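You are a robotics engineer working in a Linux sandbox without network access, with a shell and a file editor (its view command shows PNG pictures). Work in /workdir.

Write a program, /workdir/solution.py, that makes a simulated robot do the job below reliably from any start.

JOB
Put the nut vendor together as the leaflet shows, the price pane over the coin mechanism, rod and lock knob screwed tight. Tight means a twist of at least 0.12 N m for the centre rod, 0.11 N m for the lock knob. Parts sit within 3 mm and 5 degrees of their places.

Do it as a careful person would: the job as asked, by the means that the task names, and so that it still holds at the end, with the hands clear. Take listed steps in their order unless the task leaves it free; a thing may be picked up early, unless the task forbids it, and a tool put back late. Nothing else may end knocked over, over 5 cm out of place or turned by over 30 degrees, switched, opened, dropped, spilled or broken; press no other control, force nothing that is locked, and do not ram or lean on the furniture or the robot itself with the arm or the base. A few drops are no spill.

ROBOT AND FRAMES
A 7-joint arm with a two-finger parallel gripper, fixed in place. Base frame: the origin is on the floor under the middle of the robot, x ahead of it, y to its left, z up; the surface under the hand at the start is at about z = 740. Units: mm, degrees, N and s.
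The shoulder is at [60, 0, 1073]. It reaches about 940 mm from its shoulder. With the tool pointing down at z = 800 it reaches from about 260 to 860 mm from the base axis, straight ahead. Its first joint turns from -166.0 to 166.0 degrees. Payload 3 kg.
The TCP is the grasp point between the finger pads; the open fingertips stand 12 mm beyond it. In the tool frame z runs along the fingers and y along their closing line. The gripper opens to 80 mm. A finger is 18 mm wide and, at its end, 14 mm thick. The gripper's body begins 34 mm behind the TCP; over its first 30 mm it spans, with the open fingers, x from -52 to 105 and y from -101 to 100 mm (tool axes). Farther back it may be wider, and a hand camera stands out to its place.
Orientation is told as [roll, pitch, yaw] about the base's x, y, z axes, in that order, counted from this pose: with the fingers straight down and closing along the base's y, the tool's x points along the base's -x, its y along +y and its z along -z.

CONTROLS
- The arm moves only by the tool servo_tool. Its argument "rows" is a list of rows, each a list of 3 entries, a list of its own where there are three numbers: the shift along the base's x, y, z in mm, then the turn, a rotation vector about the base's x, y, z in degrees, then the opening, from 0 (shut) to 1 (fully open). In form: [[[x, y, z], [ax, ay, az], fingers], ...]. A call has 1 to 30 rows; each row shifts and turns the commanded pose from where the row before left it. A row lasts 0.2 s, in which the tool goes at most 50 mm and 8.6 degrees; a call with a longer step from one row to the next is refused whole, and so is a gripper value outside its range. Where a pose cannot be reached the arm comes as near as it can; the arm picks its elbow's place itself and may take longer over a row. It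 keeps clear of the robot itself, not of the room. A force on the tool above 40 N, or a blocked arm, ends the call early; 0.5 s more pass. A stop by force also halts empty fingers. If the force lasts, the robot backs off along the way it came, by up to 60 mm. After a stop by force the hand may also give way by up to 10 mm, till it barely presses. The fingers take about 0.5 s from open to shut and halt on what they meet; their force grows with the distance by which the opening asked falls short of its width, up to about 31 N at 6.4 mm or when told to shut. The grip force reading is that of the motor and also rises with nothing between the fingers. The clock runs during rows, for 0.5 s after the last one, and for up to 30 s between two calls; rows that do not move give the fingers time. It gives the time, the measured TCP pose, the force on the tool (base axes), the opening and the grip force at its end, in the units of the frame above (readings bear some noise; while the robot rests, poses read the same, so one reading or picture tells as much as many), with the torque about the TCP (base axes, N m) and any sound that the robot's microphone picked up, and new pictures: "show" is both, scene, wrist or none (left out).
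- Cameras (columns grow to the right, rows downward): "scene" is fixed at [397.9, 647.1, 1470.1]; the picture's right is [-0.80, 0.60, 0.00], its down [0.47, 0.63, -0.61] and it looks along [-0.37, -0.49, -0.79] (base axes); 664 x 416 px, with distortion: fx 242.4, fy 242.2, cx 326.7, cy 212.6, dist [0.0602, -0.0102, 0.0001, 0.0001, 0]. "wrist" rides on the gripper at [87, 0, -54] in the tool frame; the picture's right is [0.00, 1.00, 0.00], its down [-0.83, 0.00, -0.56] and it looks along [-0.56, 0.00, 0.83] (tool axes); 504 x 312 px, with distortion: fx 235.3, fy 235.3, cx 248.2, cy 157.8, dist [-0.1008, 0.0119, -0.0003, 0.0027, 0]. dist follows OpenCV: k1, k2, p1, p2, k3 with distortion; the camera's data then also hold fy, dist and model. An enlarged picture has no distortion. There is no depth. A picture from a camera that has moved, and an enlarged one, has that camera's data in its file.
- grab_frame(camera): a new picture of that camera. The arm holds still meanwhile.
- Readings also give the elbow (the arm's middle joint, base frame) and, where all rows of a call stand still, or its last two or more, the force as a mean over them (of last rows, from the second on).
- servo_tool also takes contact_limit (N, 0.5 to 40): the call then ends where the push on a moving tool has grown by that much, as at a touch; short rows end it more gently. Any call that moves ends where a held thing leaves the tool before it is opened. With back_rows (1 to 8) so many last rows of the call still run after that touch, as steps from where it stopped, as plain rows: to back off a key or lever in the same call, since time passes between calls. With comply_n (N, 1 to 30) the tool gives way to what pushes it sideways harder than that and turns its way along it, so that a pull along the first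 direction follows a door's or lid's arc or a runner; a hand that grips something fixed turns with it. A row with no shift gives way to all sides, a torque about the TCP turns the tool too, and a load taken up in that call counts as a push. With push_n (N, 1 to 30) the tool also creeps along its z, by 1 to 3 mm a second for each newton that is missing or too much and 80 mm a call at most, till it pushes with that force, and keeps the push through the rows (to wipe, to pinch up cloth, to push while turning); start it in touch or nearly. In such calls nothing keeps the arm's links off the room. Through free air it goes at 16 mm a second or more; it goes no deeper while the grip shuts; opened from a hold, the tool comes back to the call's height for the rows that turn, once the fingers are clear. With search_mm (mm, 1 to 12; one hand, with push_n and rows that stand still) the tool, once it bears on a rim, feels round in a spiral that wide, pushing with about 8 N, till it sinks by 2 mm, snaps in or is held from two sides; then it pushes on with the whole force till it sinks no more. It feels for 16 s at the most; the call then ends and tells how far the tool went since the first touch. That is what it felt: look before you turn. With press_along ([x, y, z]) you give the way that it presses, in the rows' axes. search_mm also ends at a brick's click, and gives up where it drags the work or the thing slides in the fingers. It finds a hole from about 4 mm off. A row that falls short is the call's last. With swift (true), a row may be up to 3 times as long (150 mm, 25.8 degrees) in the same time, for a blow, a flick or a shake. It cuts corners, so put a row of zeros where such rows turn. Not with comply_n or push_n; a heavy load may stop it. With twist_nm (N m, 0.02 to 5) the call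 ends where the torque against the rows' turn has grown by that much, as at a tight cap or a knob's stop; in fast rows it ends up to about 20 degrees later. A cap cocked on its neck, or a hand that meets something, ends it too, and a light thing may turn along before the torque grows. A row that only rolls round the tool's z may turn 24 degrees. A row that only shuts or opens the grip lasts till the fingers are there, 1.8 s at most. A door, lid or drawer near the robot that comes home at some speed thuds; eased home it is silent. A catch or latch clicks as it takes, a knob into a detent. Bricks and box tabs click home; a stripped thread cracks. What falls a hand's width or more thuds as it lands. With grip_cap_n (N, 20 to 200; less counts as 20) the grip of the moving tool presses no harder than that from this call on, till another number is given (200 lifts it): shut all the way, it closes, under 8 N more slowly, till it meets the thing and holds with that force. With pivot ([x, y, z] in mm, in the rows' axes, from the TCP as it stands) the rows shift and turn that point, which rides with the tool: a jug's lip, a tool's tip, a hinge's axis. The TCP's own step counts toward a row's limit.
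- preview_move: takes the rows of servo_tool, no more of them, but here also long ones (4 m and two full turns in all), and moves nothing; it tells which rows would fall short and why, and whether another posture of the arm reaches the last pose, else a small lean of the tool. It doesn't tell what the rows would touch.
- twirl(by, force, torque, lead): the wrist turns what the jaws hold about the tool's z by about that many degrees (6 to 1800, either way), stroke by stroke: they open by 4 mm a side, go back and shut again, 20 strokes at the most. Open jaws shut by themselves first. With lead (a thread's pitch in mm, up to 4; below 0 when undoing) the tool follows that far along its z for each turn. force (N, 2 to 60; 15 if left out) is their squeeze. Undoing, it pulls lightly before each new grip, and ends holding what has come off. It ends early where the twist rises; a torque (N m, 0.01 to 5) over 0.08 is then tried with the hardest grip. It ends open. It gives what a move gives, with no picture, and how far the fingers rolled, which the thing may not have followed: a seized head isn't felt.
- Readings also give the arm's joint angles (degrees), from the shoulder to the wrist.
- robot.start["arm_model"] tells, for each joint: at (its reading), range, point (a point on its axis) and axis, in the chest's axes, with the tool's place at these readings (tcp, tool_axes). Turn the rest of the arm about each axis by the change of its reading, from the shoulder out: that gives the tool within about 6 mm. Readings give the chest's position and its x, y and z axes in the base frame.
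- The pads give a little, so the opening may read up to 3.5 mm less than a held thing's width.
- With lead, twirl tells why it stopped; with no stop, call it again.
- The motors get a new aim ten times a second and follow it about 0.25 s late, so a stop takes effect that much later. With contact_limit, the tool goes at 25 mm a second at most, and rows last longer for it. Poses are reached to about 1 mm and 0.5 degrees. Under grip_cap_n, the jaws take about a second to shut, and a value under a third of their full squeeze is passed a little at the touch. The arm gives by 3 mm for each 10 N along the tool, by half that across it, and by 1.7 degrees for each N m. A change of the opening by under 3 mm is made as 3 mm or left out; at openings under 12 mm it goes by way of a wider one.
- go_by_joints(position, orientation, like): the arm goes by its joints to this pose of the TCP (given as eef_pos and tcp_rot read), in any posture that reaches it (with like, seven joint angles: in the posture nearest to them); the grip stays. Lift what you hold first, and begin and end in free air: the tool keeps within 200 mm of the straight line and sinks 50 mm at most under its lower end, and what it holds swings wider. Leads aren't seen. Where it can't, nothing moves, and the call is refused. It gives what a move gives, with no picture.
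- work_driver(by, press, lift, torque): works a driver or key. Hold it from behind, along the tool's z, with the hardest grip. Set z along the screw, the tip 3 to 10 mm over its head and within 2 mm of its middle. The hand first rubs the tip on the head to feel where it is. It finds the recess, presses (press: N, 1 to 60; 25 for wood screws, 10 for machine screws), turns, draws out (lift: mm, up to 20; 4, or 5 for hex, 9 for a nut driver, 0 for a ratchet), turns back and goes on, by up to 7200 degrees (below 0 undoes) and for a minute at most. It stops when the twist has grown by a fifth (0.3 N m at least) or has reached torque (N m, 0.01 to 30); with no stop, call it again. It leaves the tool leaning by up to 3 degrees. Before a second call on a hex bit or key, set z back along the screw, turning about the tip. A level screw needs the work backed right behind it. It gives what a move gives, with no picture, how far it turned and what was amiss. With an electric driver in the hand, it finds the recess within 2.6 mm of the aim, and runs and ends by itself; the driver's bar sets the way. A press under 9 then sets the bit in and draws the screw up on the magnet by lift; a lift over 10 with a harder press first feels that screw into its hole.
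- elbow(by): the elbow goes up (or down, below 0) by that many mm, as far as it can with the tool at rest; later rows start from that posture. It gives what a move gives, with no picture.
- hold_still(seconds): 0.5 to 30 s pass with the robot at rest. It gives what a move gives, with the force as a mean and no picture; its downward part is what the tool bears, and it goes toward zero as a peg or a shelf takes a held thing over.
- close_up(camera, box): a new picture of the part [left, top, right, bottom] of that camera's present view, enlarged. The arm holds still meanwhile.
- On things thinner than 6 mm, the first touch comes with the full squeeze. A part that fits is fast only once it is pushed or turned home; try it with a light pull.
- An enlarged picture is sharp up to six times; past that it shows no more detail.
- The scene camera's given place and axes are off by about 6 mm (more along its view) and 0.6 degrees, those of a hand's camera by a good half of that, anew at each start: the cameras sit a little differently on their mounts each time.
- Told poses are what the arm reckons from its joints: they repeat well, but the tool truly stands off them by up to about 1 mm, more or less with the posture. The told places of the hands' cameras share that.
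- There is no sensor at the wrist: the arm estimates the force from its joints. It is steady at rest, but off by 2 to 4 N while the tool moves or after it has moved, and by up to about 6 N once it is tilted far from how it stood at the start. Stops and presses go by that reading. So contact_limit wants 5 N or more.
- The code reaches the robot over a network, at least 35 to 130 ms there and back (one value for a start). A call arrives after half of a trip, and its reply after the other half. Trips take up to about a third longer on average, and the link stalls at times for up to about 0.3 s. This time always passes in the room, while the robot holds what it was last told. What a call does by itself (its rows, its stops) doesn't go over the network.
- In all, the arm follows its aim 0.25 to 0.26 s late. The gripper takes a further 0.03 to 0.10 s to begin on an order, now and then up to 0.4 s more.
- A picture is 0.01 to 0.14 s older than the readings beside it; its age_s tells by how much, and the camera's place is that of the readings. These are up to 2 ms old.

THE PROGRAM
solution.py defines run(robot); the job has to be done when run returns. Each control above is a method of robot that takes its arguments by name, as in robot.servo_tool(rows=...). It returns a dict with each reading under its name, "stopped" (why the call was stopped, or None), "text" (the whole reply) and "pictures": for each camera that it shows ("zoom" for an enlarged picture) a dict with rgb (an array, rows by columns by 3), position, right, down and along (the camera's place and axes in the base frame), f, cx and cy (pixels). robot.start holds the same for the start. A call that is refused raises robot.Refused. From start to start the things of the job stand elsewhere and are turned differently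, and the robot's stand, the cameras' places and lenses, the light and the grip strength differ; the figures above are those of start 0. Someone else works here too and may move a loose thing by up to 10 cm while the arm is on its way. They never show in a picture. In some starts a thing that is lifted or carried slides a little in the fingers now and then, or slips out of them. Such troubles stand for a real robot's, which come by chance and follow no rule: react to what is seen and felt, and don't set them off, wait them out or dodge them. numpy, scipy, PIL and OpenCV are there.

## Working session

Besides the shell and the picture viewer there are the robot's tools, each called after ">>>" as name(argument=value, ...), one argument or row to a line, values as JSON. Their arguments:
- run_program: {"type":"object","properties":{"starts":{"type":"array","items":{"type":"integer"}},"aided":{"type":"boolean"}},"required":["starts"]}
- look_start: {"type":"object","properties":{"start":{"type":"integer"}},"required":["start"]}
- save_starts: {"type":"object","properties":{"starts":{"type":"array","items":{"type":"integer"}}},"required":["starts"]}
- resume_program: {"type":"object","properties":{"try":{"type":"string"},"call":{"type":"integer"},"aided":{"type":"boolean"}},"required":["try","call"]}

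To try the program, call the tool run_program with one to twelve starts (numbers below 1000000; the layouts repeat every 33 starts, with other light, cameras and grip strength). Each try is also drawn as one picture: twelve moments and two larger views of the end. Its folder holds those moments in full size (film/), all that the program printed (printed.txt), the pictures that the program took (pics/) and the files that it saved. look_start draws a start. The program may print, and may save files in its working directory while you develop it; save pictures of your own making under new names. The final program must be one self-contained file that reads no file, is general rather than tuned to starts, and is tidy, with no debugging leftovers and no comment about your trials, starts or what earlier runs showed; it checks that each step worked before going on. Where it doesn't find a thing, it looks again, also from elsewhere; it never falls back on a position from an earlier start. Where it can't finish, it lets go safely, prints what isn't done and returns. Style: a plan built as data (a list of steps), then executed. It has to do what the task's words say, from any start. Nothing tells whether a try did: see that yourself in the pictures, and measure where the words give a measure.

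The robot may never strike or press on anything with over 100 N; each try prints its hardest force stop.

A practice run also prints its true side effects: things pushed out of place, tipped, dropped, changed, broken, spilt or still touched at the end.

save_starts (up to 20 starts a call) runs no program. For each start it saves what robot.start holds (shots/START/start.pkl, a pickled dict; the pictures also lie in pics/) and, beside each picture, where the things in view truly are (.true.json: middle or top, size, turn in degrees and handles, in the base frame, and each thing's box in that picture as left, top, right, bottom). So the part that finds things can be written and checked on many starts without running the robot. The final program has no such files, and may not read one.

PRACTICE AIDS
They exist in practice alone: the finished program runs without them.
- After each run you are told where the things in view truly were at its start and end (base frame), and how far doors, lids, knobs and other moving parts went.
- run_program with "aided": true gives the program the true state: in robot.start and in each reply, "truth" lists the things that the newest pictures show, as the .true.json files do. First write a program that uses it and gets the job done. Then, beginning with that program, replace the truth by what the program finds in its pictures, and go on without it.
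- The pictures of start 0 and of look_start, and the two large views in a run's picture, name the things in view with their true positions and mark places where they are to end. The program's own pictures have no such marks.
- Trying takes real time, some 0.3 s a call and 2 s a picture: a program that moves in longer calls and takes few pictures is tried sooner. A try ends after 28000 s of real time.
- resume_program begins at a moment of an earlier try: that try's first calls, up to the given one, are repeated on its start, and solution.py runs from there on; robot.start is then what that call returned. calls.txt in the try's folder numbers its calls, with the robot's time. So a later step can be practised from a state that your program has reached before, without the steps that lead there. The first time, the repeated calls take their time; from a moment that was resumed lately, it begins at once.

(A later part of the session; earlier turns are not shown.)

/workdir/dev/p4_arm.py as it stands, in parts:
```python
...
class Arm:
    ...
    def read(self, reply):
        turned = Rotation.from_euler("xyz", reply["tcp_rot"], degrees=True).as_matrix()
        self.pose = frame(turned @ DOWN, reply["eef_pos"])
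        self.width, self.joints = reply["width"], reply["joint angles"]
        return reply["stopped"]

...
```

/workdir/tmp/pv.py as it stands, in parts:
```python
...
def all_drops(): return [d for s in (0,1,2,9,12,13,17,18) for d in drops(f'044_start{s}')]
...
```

```bash
cd /workdir && sed -n 1,300p dev/p7_job.py
```

```text
# ---------------------------------------------------------------- the job

# onto: the part that takes it; seats: its poses on that part; entry: how far above a seat they first meet
Step = namedtuple("Step", "kind onto seats entry thread", defaults=(None,))

# depth: how far the part is screwed down from its seat; torque: the twist at which it counts as tight
# squeeze: a grip under which the pads begin to slide on the part at about one and a half times that twist
Thread = namedtuple("Thread", "depth torque squeeze")

PLAN = [
    Step(MECHANISM, BODY, [pose(0, -62.5, 39.8)], 44.7),
    Step(DRAWER, BODY, [pose(0, 38, 11.5)], 73),
    Step(DECK, BODY, [pose(0, 0, 78.1)], 50),
    Step(WHEEL, DECK, [pose(0, 0, 10.9)], 39),
    Step(SLEEVE, WHEEL, [pose(x, y, 1.8) for x, y in POCKETS], 12),
    Step(COVER, DECK, [pose(0, 0, 35)], 15),
    Step(ROD, DECK, [pose(0, 0, 43.9)], 6, Thread(6, 0.12, 60)),
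    Step(POST, DECK, [pose(x, y, 10.9) for x, y in CORNERS], 16),
    Step(PRICE_PANE, DECK, [pose(0, -54.6, 26.8)], 94),
    Step(PANE, DECK, [pose(yaw=yaw) @ pose(0, -54.6, 26.8) for yaw in (90, 180, 270)], 94),
    Step(LID, DECK, [pose(0, 0, 113.8)], 34),
    Step(KNOB, LID, [pose(0, 0, 28.3)], 7, Thread(6.8, 0.11, 20)),
]

PITCH = 1.0

# how far beside its seat a part is lined up, try after try
OFFSETS = [(0, 0), (0, 0), (0.8, 0), (-0.8, 0), (0, 0.7), (0, -0.7), (1.6, 0), (-1.6, 0)]

# the moves by which the pane rack may be slid, the slightest first
SLIDES = [pose(yaw=way) @ pose(length, yaw=turned - way)
          for length, turned in sorted(itertools.product((0, 21, 42), (0, -12, 12, -24, 24)), key=norm)
          for way in range(0, 360, 30 if length else 360)]


class Target(namedtuple("Target", "base seat entry")):
    """A place for a part: a seat on a base, or on the table if there is no base."""

    @property
    def pose(self):
        return self.base.pose @ self.seat if self.base else self.seat

    @property
    def level(self):
        return self.seat[2, 3] + (self.base.level if self.base else 0)


class Fitter(Bench):
    """Takes the parts one by one and sets them on their seats."""

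    def __init__(self, robot):
        super().__init__(robot)
        self.grasp, self.home, self.gripped = None, None, 0.0
        self.failed = []

    # ------------------------------------------------------------ taking

    def hover(self, T, grasp, shunned):
        """Brings the open hand over a part at T."""
        self.arm.opening = grasp.grip.width + grasp.grip.spare
        if not self.dip_to(shifted(T @ grasp.pick, HOVER * UP)):
            shunned.append(grasp.tool)
            raise Trouble("the hand met something on its way down")

    def approach(self, part, target, shunned):
        """Hovers over the part with a grasp that suits the target, once the part is seen to be there."""
        sign = part.carrier if part.shape.clear else part
        for _ in range(4):
            before = upright(part.pose, part.level)
            grasp = choose_grasp(part.kind, before, target.pose, target.entry, self.others(part), shunned)
            if grasp is None:
                return None
            self.hover(before, grasp, shunned)
            part.astray = not self.recheck(sign)
            if part.astray:
                self.seek(part.carrier if part.shape.tall and part.carrier else part)
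            elif norm(part.pose[:3, 3] - before[:3, 3]) < 5:
                part.pose = pose(*part.pose[:3, 3], yaw_of(part.pose if part.kind.period else before))
                return grasp
        raise Trouble(f"the {part.kind.name} is not where it is expected")

    def close_on(self, part, grasp):
        """Lowers the fingers and closes them on the part; gives its pose in the hand."""
        arm = self.arm
        T = part.pose @ grasp.pick
        aim = arm.corrected(T)
        over = shifted(aim, 30 * UP)
        stopped = arm.follow([*line(arm.aim, over, 8), *line(over, aim, 5)], contact_limit=8)
        if stopped and arm.error(T)[2] < -25:
            arm.move(aim, 5, contact_limit=8)
        missed = arm.error(T)
        if norm(missed) > 3:
            raise Trouble(f"the fingers do not get down to the {part.kind.name}")
        arm.fingers(0)
        if abs(arm.width + 1 - grasp.grip.width) > min(2.5, 0.6 * grasp.grip.width):
            raise Trouble(f"the fingers did not close on the {part.kind.name}")
        return shifted(inv(grasp.tool), missed[:3] @ T[:3, :3] * (1, 0, 1))

    def take(self, part, grasp):
        """Closes the fingers on the part and lifts it."""
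        arm = self.arm
        self.in_hand = self.close_on(part, grasp)
        seat = part.pose @ grasp.pick @ inv(grasp.tool)
        seat[2, 3] = part.level
        self.home = Target(part.carrier, inv(part.carrier.pose) @ seat, 15) if part.carrier else Target(None, seat, 0)
        self.held, self.grasp, self.gripped, part.carrier = part, grasp, arm.width, None
        others = self.others(part)
        if not part.shape.clear:
            found = fit([self.picture(part.corners, 5)], part.shape, part.pose, (0.6, 0.4, 0.3, 0.5, 0.05, 1.0), others,
                        about=grasp.tool[:3, 3], axes=arm.pose[:3, :3])
            if found.share >= part.kind.enough:
                self.in_hand = inv(arm.pose) @ found.pose
        if not self.lift(25):
            self.release(self.home, 0)
            raise Trouble(f"the {part.kind.name} did not come up")

    def lift(self, height):
        """Draws the held part straight up; if it is caught, eases it back and gives False."""
        arm, start = self.arm, self.arm.aim
        step, limit = (1.5, 9) if self.held.kind in (ROD, KNOB) else (4, 20)
        stopped = arm.shift(height * UP, step, contact_limit=limit)
        self.check_hold()
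        if stopped:
            arm.move(start, 2, contact_limit=limit)
        return not stopped

    def check_hold(self):
        if self.arm.width < 0.5 * self.gripped:
            raise Trouble(f"the {self.held.kind.name} slipped out")

    def look_at_pane(self):
        """The pose of the held pane, which the camera sees edge-on, from the two ends of its nearer edge."""
        tool = self.arm.pose
        T = tool @ inv(self.grasp.tool)
        along, across, up = T[:3, 0], tool[:3, 1], T[:3, 2]
        side = np.sign(along @ tool[:3, 0]) * self.held.shape.high[0]
        rows, errors = list(np.diag([1, 0.25, 1])), [0, 0, 0]
        lean = 0.0
        for height, reach, second in ((CHAMFER, 18, 0), (self.held.shape.high[2] - CHAMFER, 10, 1.4 * CHAMFER)):
            corner = apply(T, (side, 0, height))
            view = self.picture(corner[None], reach + 4)
            end = view.strip_end(corner, across, reach, second)
            if not second:
                lean = view.strip_offset(end + np.arange(2, 12, 0.5)[:, None] * up, across)
            normal = unit(np.cross(across, end - view.eye)) / 0.15
            rows.append([along @ normal, up @ normal, np.radians(np.cross(across, corner - tool[:3, 3]) @ normal)])
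            errors.append((end - corner) @ normal)
        forward, rise, swing = np.linalg.lstsq(np.array(rows), np.array(errors), rcond=None)[0]
        return nudged(T, np.r_[forward * along + rise * up + lean * across, swing * across], tool[:3, 3])

    def look_at_part(self):
        """The pose of the held part, which may have slid down, swung or spun in the fingers."""
        part, tool = self.held, self.arm.pose
        others = self.others(part)
        view = self.picture(np.vstack([part.corners, part.corners - 8 * UP]), 3)
        options = dict(about=self.grasp.tool[:3, 3], axes=tool[:3, :3])
        fits = [fit([view], part.shape, part.pose, (0.3, 0.3, 0.3, 0.5, 0.5, 0.5), others, **options)]
        across = np.cross(tool[:3, 1], UP)
        for drops in np.arange(1, 13, 0.5).reshape(3, -1):
            swung = [nudged(part.pose, np.r_[0, 0, 0, angle * tool[:3, 1]], tool[:3, 3]) for angle in (-3, 0, 3)]
            shifts = np.array([x * across - z * UP for x in np.arange(-1.5, 1.6, 0.5) for z in drops])
            for start in scan([view], part.shape, swung, shifts, 0.6, others):
                fits.append(fit([view], part.shape, start, (1, 0.3, 1, 1, 2, 0.5), others, **options))
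        if part.kind in (WHEEL, LID):
            spun = [part.pose @ pose(yaw=yaw) for yaw in range(-16, 17, 2)]
            for start in scan([view], part.shape, spun, np.outer(np.arange(0, 7, 0.5), -UP), 0.8, others):
                fits.append(fit([view], part.shape, start, (0.5, 0.3, 1, 1, 1, 2), others, **options))
        return max(fits, key=lambda f: f.share + 0.06 * (f is fits[0])).pose

    def look_in_hand(self):
        self.check_hold()
        self.in_hand = inv(self.arm.pose) @ (self.look_at_pane() if self.held.shape.clear else self.look_at_part())

    # ------------------------------------------------------------ placing

    def mouth(self, target):
        """The pose at which the held part enters its seat; for a pane, between the tops of its posts."""
        T = shifted(target.pose, target.entry * UP)
        if not (self.held.shape.clear and target.base.kind is DECK):
            return T
        tops = []
        for side in (-1, 1):
            foot = apply(target.pose, (side * CORNERS[-1][0], 0, 0))
            post = min(self.all(POST), key=lambda thing: norm(thing.pose[:3, 3] - foot))
            view = self.picture(post.corners[post.corners[:, 2] > post.middle[2]], 10)
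            found = fit([view], post.shape, post.pose, (0.3, 0.3, 0.3, 0.6, 0.6, 2), self.others(post),
                        about=np.zeros(3))
            tops.append(apply(found.pose if found.share >= POST.enough else post.pose, (0, 0, post.shape.high[2])))
        along = tops[1] - tops[0]
        return pose(*np.mean(tops, 0)[:2], T[2, 3], np.degrees(np.arctan2(along[1], along[0])))

    def plain_behind(self, T):
        """Whether the held part's nearer edge would show against the bare table, with the tool at T."""
        eye, corners = (T @ self.camera)[:3, 3], self.held.shape.corners
        ends = apply(T @ self.in_hand, corners[apply(self.in_hand, corners)[:, 0] > 0])
        rays = (ends[:, None] + 0.06 * norm(ends - eye)[:, None, None] * SIX_WAYS).reshape(-1, 3) - eye
        ground = eye + rays * (TABLE + 1 - eye[2]) / np.minimum(rays[:, 2:], -1)
        hidden = any(shape.hides(apply(inv(place), ground), apply(inv(place), eye)).any()
                     for shape, place in self.others(self.held))
        return not hidden and all(map(self.chart.on_table, ground))

    def lookouts(self, T, target):
        """Poses beside and above T from which the held part neither hides its base nor shows against it."""
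        if self.held.shape.clear:
            outward = target.pose[:3, 1] * (-1 if target.seat[:3, 3] @ target.seat[:3, 1] < 0 else 1)
            asides = [distance * outward for distance in (45, 60, 75, 95, 120, -100, -125, 150)]
        else:
            jutting = apply(self.in_hand, self.held.shape.corners)[:, 0].max()
            asides = [min(0, 30 - jutting) * unit(T[:3, 0] * (1, 1, 0))]
        rise = max(0, self.headroom(T))
        poses = [within_reach(shifted(T, aside + max(rise, self.headroom(shifted(T, aside))) * UP)) for aside in asides]
        return sorted(poses, key=lambda place: not self.plain_behind(place))[:4]

    def confirm(self, base, span):
        if base and self.recheck(base, span) is False:
            raise Trouble(f"the {base.kind.name} is not where it is expected")

    def insert(self, target, turned, early, offset):
        """Lines the held part up just over its seat and lowers it; gives how far above the seat it stopped."""
        arm, spin = self.arm, pose(yaw=turned)
        above = shifted(target.pose @ spin, (target.entry + 20) * UP) @ inv(self.in_hand)
        ends = []
        for lookout in self.lookouts(above, target):
            self.travel(lookout)
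            self.look_in_hand()
            ends.append(apply(self.in_hand, self.held.shape.corners))
            if any(np.abs(ends[-1] - earlier).max() < 1.5 for earlier in ends[:-1]):
                break
        high = within_reach(shifted(above, (arm.aim[2, 3] - above[2, 3]) * UP))
        self.confirm(target.base, 10)
        near = arm.corrected(shifted(target.pose @ spin, (target.entry + 12) * UP) @ inv(self.in_hand))
        if arm.follow([*line(arm.aim, high, 8), *line(high, near, 8)], contact_limit=10):
            raise Trouble(f"the {self.held.kind.name} met something over its seat")
        if not self.held.shape.clear:
            self.look_in_hand()
        self.confirm(target.base, 4)
        tip, back = self.in_hand[:3, 3], inv(self.in_hand)
        mouth = shifted(self.mouth(target) @ spin, (arm.pose[:3, :2] @ offset) * (1, 1, 0))
        over, seat = shifted(mouth, 3.5 * UP) @ back, target.pose @ spin @ back
        stopped = arm.move(arm.corrected(over), 5, contact_limit=10) or arm.land(over, tip)
        inside = shifted(arm.aim, -7 * UP)
        bottom = shifted(arm.aim, seat[:3, 3] - over[:3, 3] + (early or -2.5) * UP)
        stopped = stopped or arm.follow([*line(arm.aim, inside, 2), *line(inside, bottom, 3)], contact_limit=6.5)
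        if stopped and -arm.error(seat, tip)[2] > early + 2:
            arm.move(bottom, 3, contact_limit=6.5)
        self.check_hold()
        return -arm.error(seat, tip)[2] - early

    def release(self, target, turned):
        """Lets the held part go at the target and draws the fingers up."""
        arm, part = self.arm, self.held
        arm.move(shifted(arm.aim, max(0, arm.at[2] - arm.aim[2, 3]) * UP))
        self.held, part.carrier, part.level = None, target.base, target.level
        part.pose = target.pose @ pose(yaw=turned)
        self.let_go(self.grasp.grip)

    def lay_down(self, T):
        """Lowers the held part to a pose on the table till it touches, and lets it go."""
        self.travel(shifted(T, 30 * UP) @ inv(self.in_hand))
        self.arm.move(self.arm.corrected(shifted(T, -2 * UP) @ inv(self.in_hand)), 3, contact_limit=6.5)
        self.check_hold()
        self.release(Target(None, T, 0), 0)

    def let_go(self, grip):
        for wider in (0, 6, 12):
            self.arm.fingers(release_opening(grip) + wider)
            if not self.arm.shift(HOVER * UP, 5, contact_limit=10):
                return
        raise Trouble("the fingers do not come clear")

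    def put(self, target, turned, early):
        """Sets the held part on its seat; where it meets an edge, it is lined up anew."""
        for offset in OFFSETS:
            if self.insert(target, turned, early, offset) < max(2.5, 0.12 * target.entry) or not self.lift(12):
                return self.release(target, turned)
        raise Trouble(f"the {self.held.kind.name} does not go in")

    def sits(self, part, target):
        """Looks whether a part sits on the target; if it is seen elsewhere near by, notes that."""
        period = part.kind.period or 1
        T = target.pose @ pose(yaw=period * round((yaw_of(part.pose) - yaw_of(target.pose)) / period))
        for turned in (0, 60):
            if turned:
                self.overlook(part.middle, turned)
            view = self.picture(np.vstack([part.corners, part.corners + 8 * UP]), 5)
            fits = [fit([view], part.shape, shifted(T, rise * UP), (1, 1, 1, 1, 1, 2), self.others(part))
                    for rise in (0, 3, 6, 10)]
            found = max(fits, key=lambda f: f.share + 0.08 * (f is fits[0]))
            off = apply(found.pose, part.shape.middle) - apply(T, part.shape.middle)
            askew = turn_between(T, found.pose) * (1, 1, part.kind.period > 0)
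            if found.share >= part.kind.enough and norm(off) < 2.6 and norm(askew) < 4:
                part.pose, part.level = upright(found.pose, T[2, 3]) if part.kind is WHEEL else T, target.level
                return True
        if found.share >= part.kind.enough:
            part.pose, part.level = found.pose, found.pose[2, 3]
        return False

    def screw(self, part, thread, target):
```

```bash
cd /workdir && sed -n 300,570p dev/p7_job.py
```

```text
    def screw(self, part, thread, target):
        """Turns a part home till the twist has twice passed what counts as tight, then till the pads slide."""
        arm, grip = self.arm, GRIPS[part.kind.name][0]
        home = target._replace(seat=shifted(target.seat, -thread.depth * UP))
        at = apply(target.pose, grip.at)
        T = tool_pose(at, bearing(at) + 100)
        arm.opening = grip.width + grip.spare
        if not self.dip_to(shifted(T, HOVER * UP)) or arm.move(arm.corrected(T), 5, contact_limit=8):
            raise Trouble(f"the fingers met something on the way to the {part.kind.name}")
        stops = 0
        for by in (1080, 1080, 540, 360, 360):
            stops = stops + 1 if arm.twirl(by, thread.squeeze, 1.4 * thread.torque, PITCH) else 0
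            if stops == 2:
                break
        arm.roll(60 - twist(arm.aim))
        arm.shift((apply(home.pose, grip.at)[2] + 2 - arm.at[2]) * UP, 2, contact_limit=8)
        arm.fingers(0, grip_cap_n=thread.squeeze)
        gripped = abs(arm.width + 1 - grip.width) < 2.5
        arm.roll(-70, 4)
        arm.fingers(grip.width + grip.spare, grip_cap_n=200)
        arm.shift(HOVER * UP, 5, contact_limit=10)
        if not (self.sits(part, home) and gripped):
            raise Trouble(f"the {part.kind.name} did not screw tight")

    # ------------------------------------------------------------ making way

    def set_aside(self, part, suits):
        """Moves a part to a free place of the table that suits; False if there is none."""
        others = self.others(part)
        for place, yaw in itertools.product(self.free_places(part)[:40], range(0, part.kind.period or 1, 180)):
            T = place @ pose(yaw=yaw)
            if suits(T) and choose_grasp(part.kind, part.pose, T, 0, others):
                return self.bring(part, Target(None, T, 0), [])
        return False

    def movable(self):
        """The parts not yet fitted that can stand on the table."""
        return [thing for thing in self.things
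                if thing.kind.name in GRIPS and not thing.shape.clear and thing.root.kind is not BODY]

    def free_without(self, part, gone, added=()):
        return takeable(part.kind, part.pose, [*self.others(part, *gone), *added])

    def clear_way(self, part):
        """Sets aside the parts that keep the hand from this one; False if that cannot be done or does not help."""
        blockers = [thing for thing in self.movable() if thing is not part]
        if not self.free_without(part, blockers):
            return False
        for thing in sorted(blockers, key=lambda thing: -norm(thing.middle - part.middle)):
            if self.free_without(part, set(blockers) - {thing}):
                blockers.remove(thing)
        return all(self.set_aside(thing, lambda T: self.free_without(part, blockers, [(thing.shape, T)]))
                   for thing in sorted(blockers, key=lambda thing: radius(thing.middle)))

    def fetch(self, part, target, crowd=None):
        """Moves a part to where it can be taken, from among the crowd, with a grasp that suits the target."""
        return not part.shape.clear and self.clear_way(part) and self.set_aside(
            part, lambda T: choose_grasp(part.kind, T, target.pose, target.entry, crowd or self.others(part)))

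    def rehearse(self, steps):
        """Goes through the steps in thought; gives each part that could not be taken, with its target and crowd."""
        stuck = []
        with self.supposing():
            for step in steps:
                for part, target in self.errands(step):
                    crowd = self.others(part)
                    if not (choose_grasp(part.kind, farther(part.pose), target.pose, target.entry, crowd)
                            if part.shape.clear else takeable(part.kind, part.pose, crowd, spare=1)):
                        stuck.append((part, Target(None, target.pose, target.entry), crowd))
                    part.pose = target.pose
        return stuck

    def better_place(self, handle, barred, steps):
        """A pose near the pane rack's first one that leaves the barred parts and all panes within reach, or None."""
        rack, grasp = handle.carrier, choose_grasp(handle.kind, handle.pose, handle.pose, 0, self.others(handle))
        for slide in SLIDES if grasp else ():
            with self.supposing():
                self.relocate(rack, rack.first @ slide)
                tool = handle.pose @ grasp.tool
                if (self.room(rack, rack.pose) > 6 and reachable(tool) and clearance(tool, 18, self.others(handle)) > 2
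                        and all(takeable(part.kind, part.pose, self.others(part, *self.movable()), spare=2)
                                for part in barred)
                        and not any(part.shape.clear for part, _, _ in self.rehearse(steps))):
                    return rack.pose
        return None

    def slide_rack(self, handle, barred, steps):
        """Slides the pane rack a little, by one of its panes, so that the barred parts can be taken."""
        rack, goal = handle.carrier, self.better_place(handle, barred, steps)
        grasp = None if goal is None else self.approach(handle, Target(None, handle.pose, 0), [])
        if grasp:
            self.close_on(handle, grasp)
            before = self.arm.pose
            self.arm.move(goal @ inv(rack.pose) @ self.arm.aim, 2.5, contact_limit=12)
            self.relocate(rack, upright(self.arm.pose @ inv(before) @ rack.pose, TABLE))
            self.let_go(grasp.grip)
            self.locate(rack)

    def look_ahead(self, steps):
        """Brings within reach, as far as that can be done now, the parts that would be out of it in their turn."""
        stuck = self.rehearse(steps)
        barred = [part for part, _, _ in stuck if part.shape.clear or not self.free_without(part, self.movable())]
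        panes = [thing for thing in self.things if thing.shape.clear and thing.root.kind is PANE_RACK]
        if barred and panes:
            handle = min(panes, key=lambda pane: radius(pane.middle))
            with contextlib.suppress(Trouble):
                self.persist(functools.partial(self.slide_rack, handle, barred, steps), Target(handle.root, pose(), 0))
            stuck = self.rehearse(steps)
        for part, target, crowd in stuck:
            with contextlib.suppress(Trouble):
                self.persist(functools.partial(self.fetch, part, target, crowd), target)

    # ------------------------------------------------------------ fallen parts

    def landings(self, part, grasp, lean, places):
        """The poses at that lean on the places in which the hand can set the part down, the easiest first."""
        rest, opening = part.shape.resting(lean), release_opening(grasp.grip)
        tool = pose(z=TABLE) @ rest @ grasp.tool
        if tool[2, 2] > -0.66 or clearance(tool, opening, ()) < 0.4 + 2 * (abs(lean) < 45):
            return []
        others, needed = self.others(part), 15 + 0.45 * abs(rest[:2, 2] @ (0, part.shape.high[2]))
        poses = [place @ pose(yaw=yaw) @ rest for place in places if self.room(part, place) > needed
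                 for yaw in range(0, 360, 180 if part.kind.period else 60)]
        costs = [strain(T @ grasp.tool, HOVER) + crowding(clearance(T @ grasp.tool, opening, others)) for T in poses]
        return [poses[k] for k in np.argsort(costs, kind="stable") if costs[k] < np.inf]

    def righting(self, part, ways, places):
        """A way to take a fallen part and a pose to leave it in: upright, about to drop upright, or on its side."""
        leans = [lean for lean in (0, 10, 20, 30) if lean * part.shape.high[2] < 650] + [100, 112]
        for lean, (T, grasp) in itertools.product(leans, ways):
            if lean < 90 or abs(lean_of(T)) > 135:
                for sign in (1, -1) if abs(lean_of(T)) > 170 else (np.sign(lean_of(T)),):
                    for goal in self.landings(part, grasp, sign * lean, places):
                        return T, grasp, goal
        return None

    def relaying(self, part, ways, places):
        """A way to take a fallen part, and a pose in which it still lies but can be righted."""
        for T, grasp in ways[:6]:
            lean = 90 if part.shape.tall else min((0, *part.kind.leans), key=lambda rest: abs(wrap(rest - lean_of(T))))
            for goal in self.landings(part, grasp, lean, places)[:16]:
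                if self.righting(part, fallen_grasps(part.kind, goal, self.others(part)), places):
                    return T, grasp, goal
        return None

    def stand_up(self, part):
        """Makes one move toward standing a fallen part up."""
        if not takeable(part.kind, part.pose, self.others(part)):
            self.clear_way(part)
        ways, places = fallen_grasps(part.kind, part.pose, self.others(part)), self.free_places(part, 150)[:30]
        ways = [way for way in ways if all(norm(step_between(way[1].tool, old)) > 9 for old in self.failed)] or ways
        plan = self.righting(part, ways, places) or self.relaying(part, ways, places)
        if not plan:
            raise Trouble(f"there is no way to stand the {part.kind.name} up")
        part.pose, grasp, goal = plan
        part.level = part.pose[2, 3]
        self.failed.append(grasp.tool)
        self.hover(part.pose, grasp, [])
        self.take(part, grasp)
        self.lay_down(goal)
        self.failed.clear()

    def retrieve(self, part):
        """Finds a part that went astray and, if it lies, stands it up."""
        if part.shape.clear and not part.carrier:
            raise Trouble(f"a {part.kind.name} has fallen")
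        for _ in range(5):
            if part.shape.clear or not self.search(part) or lean_of(part.pose) == 0:
                part.astray = False
                return
            self.stand_up(part)
        raise Trouble(f"the {part.kind.name} does not stand up")

    # ------------------------------------------------------------ the steps

    def recover(self, target):
        """After a trouble: notes where a part that slipped out should have come down, and gets the hand clear."""
        arm, part = self.arm, self.held
        if part and arm.width < 0.5 * self.gripped:
            fell = Target(None, upright(arm.pose @ self.in_hand, TABLE), 0)
            place = next(place for place in (self.home, target, fell) if norm((place.pose - fell.pose)[:2, 3]) < 15)
            self.held, part.carrier, part.level, part.pose = None, place.base, place.level, place.pose
            part.astray = True
        if not self.held:
            arm.fingers(max(arm.opening, arm.width + 10))
        arm.move(within_reach(shifted(arm.aim, HOVER * UP)), 5, contact_limit=15)

    def put_back(self):
        self.put(self.home, 0, 0)

    def bring(self, part, target, shunned):
        """Takes the part and sets it on the target; False if no one grasp serves for both."""
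        grasp = self.approach(part, target, shunned)
        if grasp:
            shunned.append(grasp.tool)
            self.take(part, grasp)
            self.put(target, grasp.turn, grasp.early)
        return grasp is not None

    def seat(self, part, target, steps, shunned):
        """Gets a part onto its seat; if need be by way of the table, and with other things moved aside first."""
        if part.carrier is target.base and self.sits(part, target):
            return
        if not self.bring(part, target, shunned):
            self.look_ahead(steps)
            if not (self.bring(part, target, []) or self.fetch(part, target) and self.bring(part, target, [])):
                raise Trouble(f"there is no way to grasp the {part.kind.name}")
        if not self.sits(part, target):
            raise Trouble(f"the {part.kind.name} does not sit on its seat")

    def persist(self, action, target):
        """Carries out an action at the target, starting afresh after each trouble."""
        trouble = None
        for _ in range(5):
            try:
                if self.held:
                    self.put_back()
                for thing in self.things:
                    if thing.astray:
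                        self.retrieve(thing)
                if trouble and target.base:
                    self.locate(target.base)
                return action()
            except Trouble as error:
                trouble = error
                self.recover(target)
        raise trouble

    def errands(self, step):
        """The step's loose parts with their targets: the farthest seat first, each with the nearest part left."""
        base = self.all(step.onto)[0]
        parts = [part for part in self.all(step.kind) if part.root.kind is not BODY]
        parts.sort(key=lambda part: -radius(part.middle))
        seats = sorted(step.seats, key=lambda seat: radius((base.pose @ seat)[:3, 3]))
        return [(part, Target(base, seat, step.entry)) for part, seat in zip(parts, seats)][::-1]

    def do(self, step, later):
        """Carries out a step, once the parts of the later steps are sure to stay within reach."""
        self.look_ahead([step, *later])
        for part, target in self.errands(step):
            self.persist(functools.partial(self.seat, part, target, [step, *later], []), target)
            if step.thread:
                self.persist(functools.partial(self.screw, part, step.thread, target), target)

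    def stand_clear(self):
        """Sets down what is still held and raises the hand over everything."""
        if self.held:
            with contextlib.suppress(Trouble):
                self.put_back()
        if self.held:
            with contextlib.suppress(Trouble):
                places = [T for T in self.free_places(self.held) if reachable(T @ inv(self.in_hand))]
                self.lay_down(places[0] if places else upright(self.held.pose, TABLE))
        with contextlib.suppress(Trouble):
            self.arm.shift(max(0, self.headroom(self.arm.aim) + 60) * UP, 8, contact_limit=15)


def run(robot):
    fitter, done = Fitter(robot), 0
    try:
        fitter.take_stock()
        for step in PLAN:
            fitter.do(step, PLAN[done + 1:])
            done += 1
    except Trouble as trouble:
        print(f"Stopped: {trouble}.")
    fitter.stand_clear()
    if done < len(PLAN):
        print("Not done:", ", ".join(step.kind.name for step in PLAN[done:]))
    else:
        print("The nut vendor is put together; the rod and the lock knob are screwed tight.")
```

```bash
cd /workdir && cat dev/tail.py dev/t_job.py dev/t_pdrop.py dev/off.py build.sh tmp/pv.py tmp/ed.py; ls runs | tail -30
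```

```text
# ================================================================ DEV ONLY
import pickle as _pickle, sys as _sys, os as _os, time as _time
_LOG=[]; _T0=_time.time()
def _draw(view,items,others=(),text=None,scale=1):
    im=cv2.resize(np.ascontiguousarray(view.rgb[:,:,::-1]),None,fx=scale,fy=scale,interpolation=cv2.INTER_CUBIC)
    for shape,T in items:
        p,t=view.visible(shape,T,others)
        if not len(p): continue
        at,n=view.lines(T,p,t); off,st=view.edges_near(at,n,1.5)
        for a,o,s in zip(at,off,st):
            q=((a+0.5)*scale-0.5)*16
            cv2.circle(im,(int(q[0]),int(q[1])),10,(0,255,0) if abs(o)<0.9 and s>0.2 else (255,0,255),-1,cv2.LINE_AA,4)
    if text: cv2.putText(im,text,(3,14),0,0.5,(0,255,255),1)
    return im
def _names(): return {id(v.shape):k for k,v in globals().items() if isinstance(v,Kind) and k!='PRICE_PANE'}|{id(v):'='+k for k,v in globals().items() if isinstance(v,Shape)}
def _items(items):
    n=_names(); return [(n[id(s)],T.copy()) for s,T in items if id(s) in n]
class _Robot:
    def __init__(s,r): s._r=r; s.start=r.start; s.Refused=r.Refused; s.n=0; s.npic=0; s.clock=0
    def __getattr__(s,name):
        f=getattr(s._r,name)
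        def g(**k):
            s.n+=1
            try: r=f(**k)
            except s.Refused as e: log('   REFUSED',name,str(e)[:300]); raise
            s.clock=r.get('clock',s.clock)
            if name!='close_up' and 'eef_pos' in r:
                extra=[l for l in r['text'].split('\n') if ':' not in l or l.split(':')[0] not in ('clock','eef_pos','tcp_rot','force','mean force','moment','width','finger_force','joint angles','elbow','chest position','chest axes','stops so far')]
                with open('arm.txt','a') as f_: f_.write(f"{s.n} {r['clock']} {_sys._getframe(4).f_code.co_name}/{_sys._getframe(3).f_code.co_name} {name} {len(k.get('rows',()))} at{r['eef_pos']} rot{r['tcp_rot']} q{np.round(r['joint angles']).astype(int).tolist()} F{r['force']} M{r['moment']} w{r['width']} {' | '.join(extra)[:300]}\n")
            if r.get('stopped'): log(f'   #{s.n} stop:',r['stopped'][:70])
            if name=='close_up': s.npic+=1; s.last=r['pictures']['zoom']
            return r
        return g
VERBOSE=True
_rd=Arm.read
def _read(self,reply): self.reply=reply; self.force=np.array(reply['force']); return _rd(self,reply)
Arm.read=_read
_lastview=[None]
_pic=Bench.picture
def _picture(self,*a,**k):
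    v=_pic(self,*a,**k); v.n=self.robot.n; _lastview[0]=v
    with open('log.pkl','ab') as f: _pickle.dump(dict(n=v.n,pic=self.robot.last,T=self.arm.pose,w=self.arm.width,mount=self.mount,by=_sys._getframe(1).f_code.co_name),f)
    return v
Bench.picture=_picture
def _note(tag,views,shape,prior,others,r,**more):
    name=_names().get(id(shape),'?'); v=views[0]; d=r.pose[:3,3]-prior[:3,3]
    txt=f"{v.n} {tag} {name} {r.share:.2f}/{r.points}"
    log('   ',txt,'at',r.pose[:3,3].round(1),round(yaw_of(r.pose),1),'d',d.round(2),turn_between(prior,r.pose).round(1))
    _os.makedirs('dbg',exist_ok=True); cv2.imwrite(f'dbg/{v.n:04d}_{tag}_{name.strip("=")}.jpg',_draw(v,[(shape,r.pose)],others,txt),[1,92])
    with open('fits.pkl','ab') as f: _pickle.dump(dict(n=[v.n for v in views],tag=tag,name=name,prior=prior,others=_items(others),pose=r.pose,share=r.share,points=r.points,**more),f)
_match,_fit=match,fit; _depth=[0]
def match(view,kind,rough,span,others=(),**k):
    _depth[0]+=1
    try: r=_match(view,kind,rough,span,others,**k)
    finally: _depth[0]-=1
    _note(_sys._getframe(1).f_code.co_name,[view],kind.shape,rough,others,r,span=span,k=k); return r
def fit(views,shape,prior,slack,others=(),**k):
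    r=_fit(views,shape,prior,slack,others,**k)
    if not _depth[0] and _sys._getframe(1).f_code.co_name not in ('look_at_part','look_at_pane'): _note(_sys._getframe(1).f_code.co_name,views,shape,prior,others,r,slack=slack,k=k)
    return r
np.set_printoptions(suppress=True,linewidth=200)

_slip=Fitter.look_in_hand
def _look_in_hand(self,*a):
    prior=self.arm.pose@self.in_hand; _slip(self,*a); T=self.arm.pose@self.in_hand; v=_lastview[0]; o=self.others(self.held)
    p,t=v.visible(self.held.shape,T,o); sh=0
    if len(p): off,st=v.edges_near(*v.lines(T,p,t),1.5); sh=np.mean((abs(off)<0.9)&(st>0.2))
    _note('inhand',[v],self.held.shape,prior,o,Fit(T,sh,len(p)),tool=self.arm.pose)
Fitter.look_in_hand=_look_in_hand
def log(*a):
    with open('log.txt','a') as f: print(*a,file=f)
def _wrap(cls,name,show):
    f=getattr(cls,name)
    def g(self,*a,**k):
        r=f(self,*a,**k); t=show(self,a,r)
        if t: log(f'  #{self.robot.n} {name}',t)
        return r
    setattr(cls,name,g)
_wrap(Fitter,'approach',lambda b,a,g: g and f"cost {g.cost:.1f} at{g.grip.at} tilt {np.degrees(np.arcsin(g.tool[2,0])):.0f} skew {g.grip.skew} tw {twist(a[0].pose@g.pick):.0f}>{twist(a[1].pose@pose(yaw=g.turn)@g.tool):.0f} st {stretch(a[0].pose@g.pick):.0f} early {g.early}")
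_wrap(Fitter,'take',lambda b,a,r: f"width {b.gripped} F{b.arm.force}")
_wrap(Fitter,'insert',lambda b,a,r: f"{'JAM ' if r>2.5 else ''}left {r:.1f} off{a[3]} F{b.arm.force}")
_wrap(Fitter,'sits',lambda b,a,r: str(r))
_wrap(Bench,'seek',lambda b,a,r: f"SEEK {a[0].kind.name} {a[0].middle.round(0)}")
_wrap(Bench,'unwind',lambda b,a,r: str(np.round(b.arm.joints)))
_wrap(Fitter,'set_aside',lambda b,a,r: f"ASIDE {a[0].kind.name} {r} {a[0].middle.round()}")
_wrap(Fitter,'slide_rack',lambda b,a,r: f"SLIDE {(inv(a[0].root.first)@a[0].root.pose)[:2,3].round(1)} {yaw_of(inv(a[0].root.first)@a[0].root.pose):.1f}")
_wrap(Fitter,'mouth',lambda b,a,r: b.held.shape.clear and f"{(inv(a[0].pose)@r)[:2,3].round(2)} {yaw_of(inv(a[0].pose)@r):.2f}")
_wrap(Arm,'land',lambda b,a,r: str(b.error(*a[:2]).round(2)))
_wrap(Bench,'dip_to',lambda b,a,r: (b.headroom(a[0])>15 or not r) and f'{r} {b.headroom(a[0]):.0f}')
_wrap(Arm,'twirl',lambda b,a,r: f"{r} rolled {b.reply.get('fingers rolled')} at {b.at}")
_ti=Trouble.__init__
def _tinit(self,msg): _ti(self,msg); log('TROUBLE',msg)
Trouble.__init__=_tinit
_se=View.strip_end
def _strip_end(v,point,across,*a):
    e=_se(v,point,across,*a); s=(e-point)@unit(np.cross(point-v.eye,across)); im=np.ascontiguousarray(v.rgb[:,:,::-1]).copy()
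    for q,c in ((point,(0,0,255)),(e,(0,255,255))):
        for y in (-3,3): cv2.circle(im,tuple(np.round(v.project(q+y*across)).astype(int).tolist()),2,c,-1)
    cv2.putText(im,f'{v.n} {s:.2f}',(3,14),0,0.5,(0,255,255),1); _os.makedirs('dbg',exist_ok=True); cv2.imwrite(f'dbg/{v.n:04d}_end.jpg',im); log('    end',v.n,round(s,2)); return e
View.strip_end=_strip_end
def _save(b,k):
    ix={id(t):i for i,t in enumerate(b.things)}; names={id(v):n for n,v in globals().items() if isinstance(v,Kind)}
    d=dict(things=[(names[id(t.kind)],t.pose,ix.get(id(t.carrier))) for t in b.things],levels=[t.level for t in b.things],firsts=[t.first for t in b.things],mount=b.mount,camera=b.camera,lens=b.lens,
           aim=b.arm.aim,opening=b.arm.opening,table=b.chart.table,n=b.robot.n,k=k)
    _pickle.dump(d,open(f'state{k}.pkl','wb'))
def _restore(robot):
    "resume: /workdir/resume.txt holds the path of a state file"
    d=_pickle.load(open(open('/workdir/resume.txt').read().strip(),'rb'))
    r=_Robot(robot); r.n=d['n']; rep=r.hold_still(seconds=0.5)
    r.start=dict(rep,pictures=dict(wrist=d['lens'])); b=Fitter(r)
    b.things=[Thing(globals()[n],T) for n,T,_ in d['things']]
    for t,(_,_,c) in zip(b.things,d['things']): t.carrier=None if c is None else b.things[c]
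    for t,z in zip(b.things,d.get('levels') or [t.pose[2,3] for t in b.things]): t.level=z
    for t,T in zip(b.things,d.get('firsts',())): t.first=T
    b.mount=d['mount']; b.camera=d['camera']; b.arm.aim=d['aim']; b.arm.opening=d['opening']
    b.chart=Chart([],d['table']); return b,d['k']
_mf=match_fallen
def match_fallen(views,kind,lean,place,others):
    _depth[0]+=1
    try: r=_mf(views,kind,lean,place,others)
    finally: _depth[0]-=1
    name=_names()[id(kind.shape)]; txt=f"{views[0].n} {name} {lean} {r.share:.2f}/{r.points} lean {lean_of(r.pose):.0f}"
    log('    fallen',txt,(apply(r.pose,kind.shape.middle)-(0,0,TABLE)).round(1),'place',(place[:3,3]-(0,0,TABLE)).round())
    _os.makedirs('dbg',exist_ok=True); cv2.imwrite(f'dbg/{views[0].n:04d}_fallen_{name}_{lean}.jpg',np.hstack([_draw(v,[(kind.shape.all_round,r.pose)],others,txt) for v in views]),[1,92])
    with open('fits.pkl','ab') as f: _pickle.dump(dict(n=[v.n for v in views],tag='fallen',name=name,lean=lean,prior=place,others=_items(others),pose=r.pose,share=r.share,points=r.points),f)
    return r
_wrap(Bench,'search',lambda b,a,r: f"SEARCH {a[0].kind.name} {r} lean {lean_of(a[0].pose):.0f} {(a[0].middle-(0,0,TABLE)).round()} carrier {a[0].carrier and a[0].carrier.kind.name}")
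_ld=Fitter.lay_down
def _lay_down(b,T): log(f'  #{b.robot.n} lay_down lean {lean_of(b.home.pose):.0f}>{lean_of(T):.0f} tilt {np.degrees(np.arcsin((b.home.pose@b.grasp.tool)[2,0])):.0f}>{np.degrees(np.arcsin((T@b.grasp.tool)[2,0])):.0f} grip {b.grasp.grip.at} at',T[:3,3].round()); _ld(b,T)
Fitter.lay_down=_lay_down
def run(robot):
    b=None
    try:
        if robot.start.get('clock',0)<0.5:
            b=Fitter(_Robot(robot)); b.take_stock(); k0=0
            log('mount',b.mount[:3,3].round(2),turn_between(np.eye(4),b.mount).round(2))
        else: b,k0=_restore(robot)
        for k in range(k0,min(len(PLAN),int(open('/workdir/last.txt').read()))):
            _save(b,k); log(f'STEP {k} {PLAN[k].kind.name} after call {b.robot.n} clock {b.robot.clock:.0f} real {_time.time()-_T0:.0f}')
            b.do(PLAN[k],PLAN[k+1:])
        _save(b,k+1); print('END after call',b.robot.n,'real',round(_time.time()-_T0))
    except Trouble as e: print('GAVE UP at step',k if b.chart and 'k' in dir() else None,e)
    b.stand_clear()
    try:
        t=b.all(BODY)[0]
        b.travel(within_reach(b.aimed(t.middle+(0,0,60),430,0,-5))); cv2.imwrite('end.png',b.picture(np.vstack([t.corners,t.corners+(0,0,120)]),5).rgb[:,:,::-1])
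    except Exception as e: print('no end view',e)
def _pane_drop(b,part,target,rng):
    "practice only: lets go of a pane on its way to the vendor"
    g=b.approach(part,target,[])
    if not g: return False
    b.take(part,g); a=b.arm
    above=shifted(target.pose@pose(yaw=g.turn),(target.entry+20)*UP)@inv(b.in_hand)
    if a.wound_up(80): b.unwind()
    poses=b.route(b.lookouts(above,target)[0])
    s=25+np.cumsum(norm(np.diff([a.aim[:3,3]]+[p[:3,3] for p in poses],axis=0)))
    dist=rng.uniform(60,110) if rng.random()<0.35 else rng.uniform(110,s[-1])
    k=min(int(np.searchsorted(s,dist)),len(poses)-1); poses=(poses+[poses[-1]]*3)[:k+3]
    if k>26: a.follow(poses[:k-20]); poses=poses[k-20:]; k=20
    rows=a.rows(poses)
    for r in rows[k:]: r[2]=(g.grip.width+6)/80
    a.call(b.robot.servo_tool,rows=rows); a.aim=a.pose; a.opening=g.grip.width+6
    log('DROP',part.kind.name,'after',round(dist),'of',round(s[-1]),'moved',(poses[k][:3,3]-(b.home.pose@g.tool)[:3,3]).round())
    return True
def run(robot):
    b=Fitter(_Robot(robot)); b.take_stock(); rng=np.random.default_rng(int(robot.start['pictures']['wrist']['f']*1000))
    try:
        for k in range(8):
            _save(b,k); b.do(PLAN[k]._replace(thread=None),PLAN[k+1:])
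        b.look_ahead(PLAN[8:])
    except Trouble as e: print('GAVE UP',e); return
    _save(b,8); log(f'STEP 8 after call {b.robot.n}')
    for j,(part,target) in enumerate([*b.errands(PLAN[8]),*b.errands(PLAN[9])]):
        try:
            if not _pane_drop(b,part,target,rng): continue
            b.gripped=1000; b.recover(target); _save(b,20+j); n=b.robot.n
            rep=robot.grab_frame(camera='scene'); b.robot.n+=1; cv2.imwrite(f'scene{j}.png',rep['pictures']['scene']['rgb'][:,:,::-1])
            truth=rep.get('truth',[]); truth=[t for t in (truth['things'] if isinstance(truth,dict) else truth) if 'pane' in t['name'] and 'rack' not in t['name']]
            middle=np.r_[part.middle[:2],TABLE+(60 if part.carrier else 20)]; views=[]
            for turned in (0,90):
                b.overlook(middle,turned); views.append(b.picture().n)
            old=[t.middle for t in b.things if t is not part and t.shape.clear]
            new=max(truth,key=lambda t:min([norm(np.array(t['centre'])-o) for o in old+_gone]+[999]),default=None)
            if new is not None: middle=np.array(new['centre'])+np.r_[rng.normal(0,8,2),0]; _gone.append(np.array(new['centre']))
            around=middle+80*SIX_WAYS; b.overlook(middle); views.append(b.picture(around).n)
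            for turned in (0,90):
                b.go_above(b.aimed(middle,300,turned,0)); views.append(b.picture(around).n)
            with open('drops.pkl','ab') as f: _pickle.dump(dict(j=j,n=n,views=views,truth=truth,new=new,belief=part.pose,home=bool(part.carrier),others=_items(b.others(part)),price=part.kind is PRICE_PANE,middle=middle),f)
            log('RESULT',j,n,part.middle.round(),new)
        except Trouble as e:
            log('SKIP',j,e); b.recover(target)
        b.held=None; b.things.remove(part)
_gone=[]
exec(open('/workdir/dev/core.py').read())
for _f in ('p6_grasp','p7_job'): exec(open(f'/workdir/dev/{_f}.py').read())
import time
def state(path):
    d=pickle.load(open(path,'rb')); b=Fitter.__new__(Fitter)
    b.things=[Thing(globals()[n],T) for n,T,_ in d['things']]
    for t,(_,_,c) in zip(b.things,d['things']): t.carrier=None if c is None else b.things[c]
    for t,z in zip(b.things,d.get('levels') or [t.pose[2,3] for t in b.things]): t.level=z
    b.held=None; b.mount=d['mount']; b.camera=d['camera']; b.chart=Chart([],d['table']); return b
def tilt_of(g): return round(np.degrees(np.arcsin(g.tool[2,0])))
#!/bin/bash
# build.sh [test file]: dev build; build.sh final: clean build
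cd /workdir/dev
if [ "$1" = final ]; then cat p[0-9]_*.py > ../solution.py; else cat p[0-9]_*.py tail.py $@ > ../solution.py; fi
python3 -m py_compile ../solution.py
exec(open('/workdir/tmp/fo.py').read().split("def surveys")[0])
def drops(run):
    L={r['n']:r for r in stream(f'/workdir/runs/{run}/log.pkl')}
    for d in stream(f'/workdir/runs/{run}/drops.pkl'):
        d['V']=[View(L[n]['pic'],L[n]['mount'],[(finger_shape(round(L[n]['w'])),L[n]['T'])]) for n in d['views']]; d['run']=run
        d['O']=[(shp(n),T) for n,T in d['others']]; yield d
def all_drops(): return [d for s in (0,1,2,9,12,13,17,18) for d in drops(f'044_start{s}')]
if __name__=='__main__' and len(sys.argv)==1:
    D=[d for d in all_drops() if d['new']['tilt']>20]; print([(d['run'][9:],d['j'],d['new']['tilt']) for d in D])
    cv2.imwrite('/workdir/tmp/m.png',np.vstack([np.hstack([cv2.resize(v.rgb[:,:,::-1],None,fx=.62,fy=.62,interpolation=cv2.INTER_AREA) for v in (d['V'][0],*d['V'][2:])]) for d in [D[k] for k in (1,2,4,5,9)]]))
def sub(f,a,b):
    f='/workdir/dev/'+dict(g='p1_geom',v='p2_vision',parts='p3_parts',arm='p4_arm',bench='p5_bench',grasp='p6_grasp',job='p7_job').get(f,f)+'.py'
    s=open(f).read(); assert s.count(a)==1,(f,s.count(a),a); open(f,'w').write(s.replace(a,b))
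def swap(f,start,end,new):
    f='/workdir/dev/'+dict(g='p1_geom',v='p2_vision',parts='p3_parts',arm='p4_arm',bench='p5_bench',grasp='p6_grasp',job='p7_job').get(f,f)+'.py'
    s=open(f).read(); assert s.count(start)==1,(f,start); a=s.index(start); b=s.index(end,a+1) if end else len(s); open(f,'w').write(s[:a]+new+s[b:])
042_start6
042_start8
043_start72
043_start75
043_start76
043_start77
043_start78
043_start79
043_start80
043_start81
043_start82
043_start83
043_start84
043_start85
044_start0
044_start1
044_start12
044_start13
044_start17
044_start18
044_start2
044_start4
044_start6
044_start9
045_start20
045_start21
045_start22
045_start23
045_start24
045_start25
```

```bash
cd /workdir && cat tmp/fo.py | head -30; cat > tmp/l1.py <<'E'
exec(open('/workdir/tmp/pv.py').read().split("if __name__")[0])
for d in all_drops():
    n=d['new']
    if n['tilt']>10: print(d['run'],d['j'],'call',d['n'],'price' if d['price'] else '', n, 'belief',d['belief'][:3,3].round())
E
python3 tmp/l1.py; grep -h "STEP 8" runs/044_start*/log.txt; cat tmp/slips.py; python3 tmp/slips.py 039 043 2>&1 | tail -40
```

```text
exec(open('/workdir/dev/off.py').read())
def stream(p):
    with open(p,'rb') as f:
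        while True:
            try: yield pickle.load(f)
            except EOFError: return
def shp(n): return globals()[n[1:]] if n[0]=='=' else globals()[n].shape
def surveys(run,names=None):
    L={r['n']:r for r in stream(f'/workdir/runs/{run}/log.pkl')}
    for r in stream(f'/workdir/runs/{run}/fits.pkl'):
        if r['tag']=='fallen' and r['lean']==0 and (not names or r['name'][:4] in names):
            views=[View(L[n]['pic'],L[n]['mount'],[(finger_shape(round(L[n]['w'])),L[n]['T'])]) for n in r['n']]
            yield r['n'][0],views,globals()[r['name']],r['prior'],[(shp(n),T) for n,T in r['others']]
if __name__=='__main__':
  for run in sys.argv[2:]:
    seen=[]
    for n,views,kind,place,others in surveys(run,sys.argv[1].split(',')):
        if any(k is kind and norm(p-place[:3,3])<6 for k,p in seen): continue
        seen.append((kind,place[:3,3])); t0=time.time()
        v=sorted([(match_fallen(views,kind,l,place,others),l) for l in (0,*kind.leans)],key=lambda x:-x[0].share); f=v[0][0]
        print(run[-2:],n,kind.name[-4:],f'{f.share:.2f}/{f.points} {v[0][1]}>{lean_of(f.pose):.0f} x{np.degrees(np.arcsin(f.pose[2,0])):.0f}',(apply(f.pose,kind.shape.middle)-(0,0,TABLE)).round().astype(int).tolist(),f'low {apply(f.pose,kind.shape.outline)[:,2].min()-TABLE:.0f}',f'{v[1][1]}:{v[1][0].share:.2f}',f'{time.time()-t0:.0f}s',flush=True)
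        cv2.imwrite(f'/workdir/tmp/f_{run[-2:]}_{n}.jpg',np.hstack([draw(w,[(kind.shape.all_round,f.pose)],1,others) for w in views]))
044_start0 2 call 406  {'name': 'clear pane', 'centre': [769.0, 256.0, 800.0], 'size': [102.0, 3.0, 93.0], 'yaw': -25.0, 'tilt': 27, 'foot_top_z': [756.0, 843.0]} belief [776. 276. 745.]
044_start0 3 call 426  {'name': 'clear pane', 'centre': [613.0, 337.0, 748.0], 'size': [102.0, 3.0, 93.0], 'yaw': -45.0, 'tilt': 82, 'foot_top_z': [740.0, 756.0]} belief [612. 342. 740.]
044_start1 3 call 470  {'name': 'clear pane', 'centre': [634.0, 484.0, 741.0], 'size': [102.0, 3.0, 93.0], 'yaw': -37.0, 'tilt': 90, 'foot_top_z': [740.0, 743.0]} belief [561. 429. 740.]
044_start2 0 call 362 price {'name': 'price pane', 'centre': [675.0, 120.0, 802.0], 'size': [102.0, 3.0, 93.0], 'yaw': -43.0, 'tilt': 26, 'foot_top_z': [760.0, 845.0]} belief [659. 103. 745.]
044_start9 3 call 410  {'name': 'clear pane', 'centre': [496.0, 483.0, 754.0], 'size': [102.0, 3.0, 93.0], 'yaw': 28.0, 'tilt': 78, 'foot_top_z': [740.0, 769.0]} belief [493. 420. 740.]
044_start12 3 call 470  {'name': 'clear pane', 'centre': [344.0, -558.0, 741.0], 'size': [102.0, 3.0, 93.0], 'yaw': 155.0, 'tilt': 90, 'foot_top_z': [740.0, 743.0]} belief [ 297. -426.  740.]
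044_start13 2 call 481  {'name': 'clear pane', 'centre': [720.0, 105.0, 799.0], 'size': [102.0, 3.0, 93.0], 'yaw': -57.0, 'tilt': 27, 'foot_top_z': [756.0, 841.0]} belief [737. 119. 745.]
044_start13 3 call 500  {'name': 'clear pane', 'centre': [928.0, 208.0, 741.0], 'size': [102.0, 3.0, 93.0], 'yaw': 98.0, 'tilt': 90, 'foot_top_z': [740.0, 743.0]} belief [614. 254. 740.]
044_start17 3 call 425  {'name': 'clear pane', 'centre': [563.0, 378.0, 741.0], 'size': [102.0, 3.0, 93.0], 'yaw': -40.0, 'tilt': 90, 'foot_top_z': [740.0, 743.0]} belief [495. 285. 740.]
044_start18 0 call 359 price {'name': 'price pane', 'centre': [612.0, 147.0, 754.0], 'size': [102.0, 3.0, 93.0], 'yaw': -42.0, 'tilt': 106, 'foot_top_z': [740.0, 768.0]} belief [640. 183. 745.]
044_start18 3 call 416  {'name': 'clear pane', 'centre': [695.0, 452.0, 741.0], 'size': [102.0, 3.0, 93.0], 'yaw': -130.0, 'tilt': 90, 'foot_top_z': [740.0, 743.0]} belief [566. 362. 740.]
STEP 8 after call 360
STEP 8 after call 404
STEP 8 after call 403
STEP 8 after call 435
STEP 8 after call 360
STEP 8 after call 351
STEP 8 after call 354
STEP 8 after call 342
import sys,re,os,glob
for d in sorted(sum((glob.glob(f'runs/{a}_start*') for a in sys.argv[1:]),[])):
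  if not os.path.exists(d+'/arm.txt'): continue
  L=open(d+'/arm.txt').read().split('\n')
  last=None
  for i,l in enumerate(L):
    m=re.match(r'(\d+) ([\d.]+) (\S+) (\S+) (\d+) at\[(.*?)\].* w([\d.]+)',l)
    if not m: continue
    at=[float(x) for x in m[6].split(',')]
    if m[3] in('close_on/fingers','take/fingers'): last=(int(m[1]),float(m[2]),at,float(m[7]))
    if 'held thing left' in l:
        print(d[5:],m[1],m[3],'w',last[3],'dt',round(float(m[2])-last[1],1),'d',[round(a-b) for a,b in zip(at,last[2])],re.search(r'row \d+',l)[0],'of',m[5],l.split('left the')[1][:150])
039_start10 89 insert/travel w 3.5 dt 3.8 d [12, 13, 98] row 6 of 14  tool; the commanded pose is now the measured one
039_start10 395 insert/travel w 2.4 dt 3.2 d [0, 0, 95] row 4 of 15  tool; the commanded pose is now the measured one
039_start34 150 insert/travel w 26.2 dt 4.1 d [61, 10, 73] row 7 of 18  tool; the commanded pose is now the measured one
039_start34 232 shift/move w 3.5 dt 2.2 d [0, 0, 25] row 7 of 7  tool; the commanded pose is now the measured one
039_start34 363 insert/travel w 13.4 dt 5.0 d [-78, 94, 52] row 9 of 30  tool; the commanded pose is now the measured one
039_start37 327 shift/move w 13.5 dt 2.3 d [0, 0, 25] row 7 of 7  tool; the commanded pose is now the measured one
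039_start43 137 shift/move w 21.1 dt 1.6 d [0, 0, 18] row 6 of 7  tool; the commanded pose is now the measured one
039_start43 488 insert/travel w 39.6 dt 5.8 d [200, -215, 218] row 15 of 22  tool; the commanded pose is now the measured one
039_start43 526 insert/travel w 27.4 dt 6.7 d [-16, 137, 170] row 10 of 18  tool; the commanded pose is now the measured one
039_start51 101 shift/move w 3.3 dt 2.1 d [0, 0, 25] row 7 of 7  tool; the commanded pose is now the measured one
039_start51 414 insert/travel w 2.2 dt 4.8 d [-4, 25, 110] row 10 of 30  tool; the commanded pose is now the measured one
043_start76 151 insert/travel w 21.1 dt 3.6 d [-1, 0, 121] row 5 of 16  tool; the commanded pose is now the measured one
043_start76 404 insert/travel w 2.3 dt 3.5 d [0, 0, 117] row 4 of 22  tool; the commanded pose is now the measured one
043_start77 172 insert/travel w 25.5 dt 4.5 d [214, -25, 145] row 10 of 15  tool; the commanded pose is now the measured one
043_start77 469 g/insert w 2.5 dt 9.3 d [-112, 145, 213] row 4 of 9  tool; the commanded pose is now the measured one
043_start78 124 insert/travel w 3.5 dt 4.4 d [-3, 50, 86] row 7 of 16  tool; the commanded pose is now the measured one
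043_start79 474 shift/move w 39.8 dt 1.8 d [0, 0, 19] row 6 of 7  tool; the commanded pose is now the measured one
043_start80 124 shift/move w 3.4 dt 2.1 d [0, 0, 25] row 7 of 7  tool; the commanded pose is now the measured one
043_start83 104 insert/travel w 3.3 dt 8.3 d [-152, 441, 146] row 29 of 30  tool; the commanded pose is now the measured one
043_start85 214 shift/move w 3.3 dt 2.4 d [0, 0, 25] row 7 of 7  tool; the commanded pose is now the measured one
```

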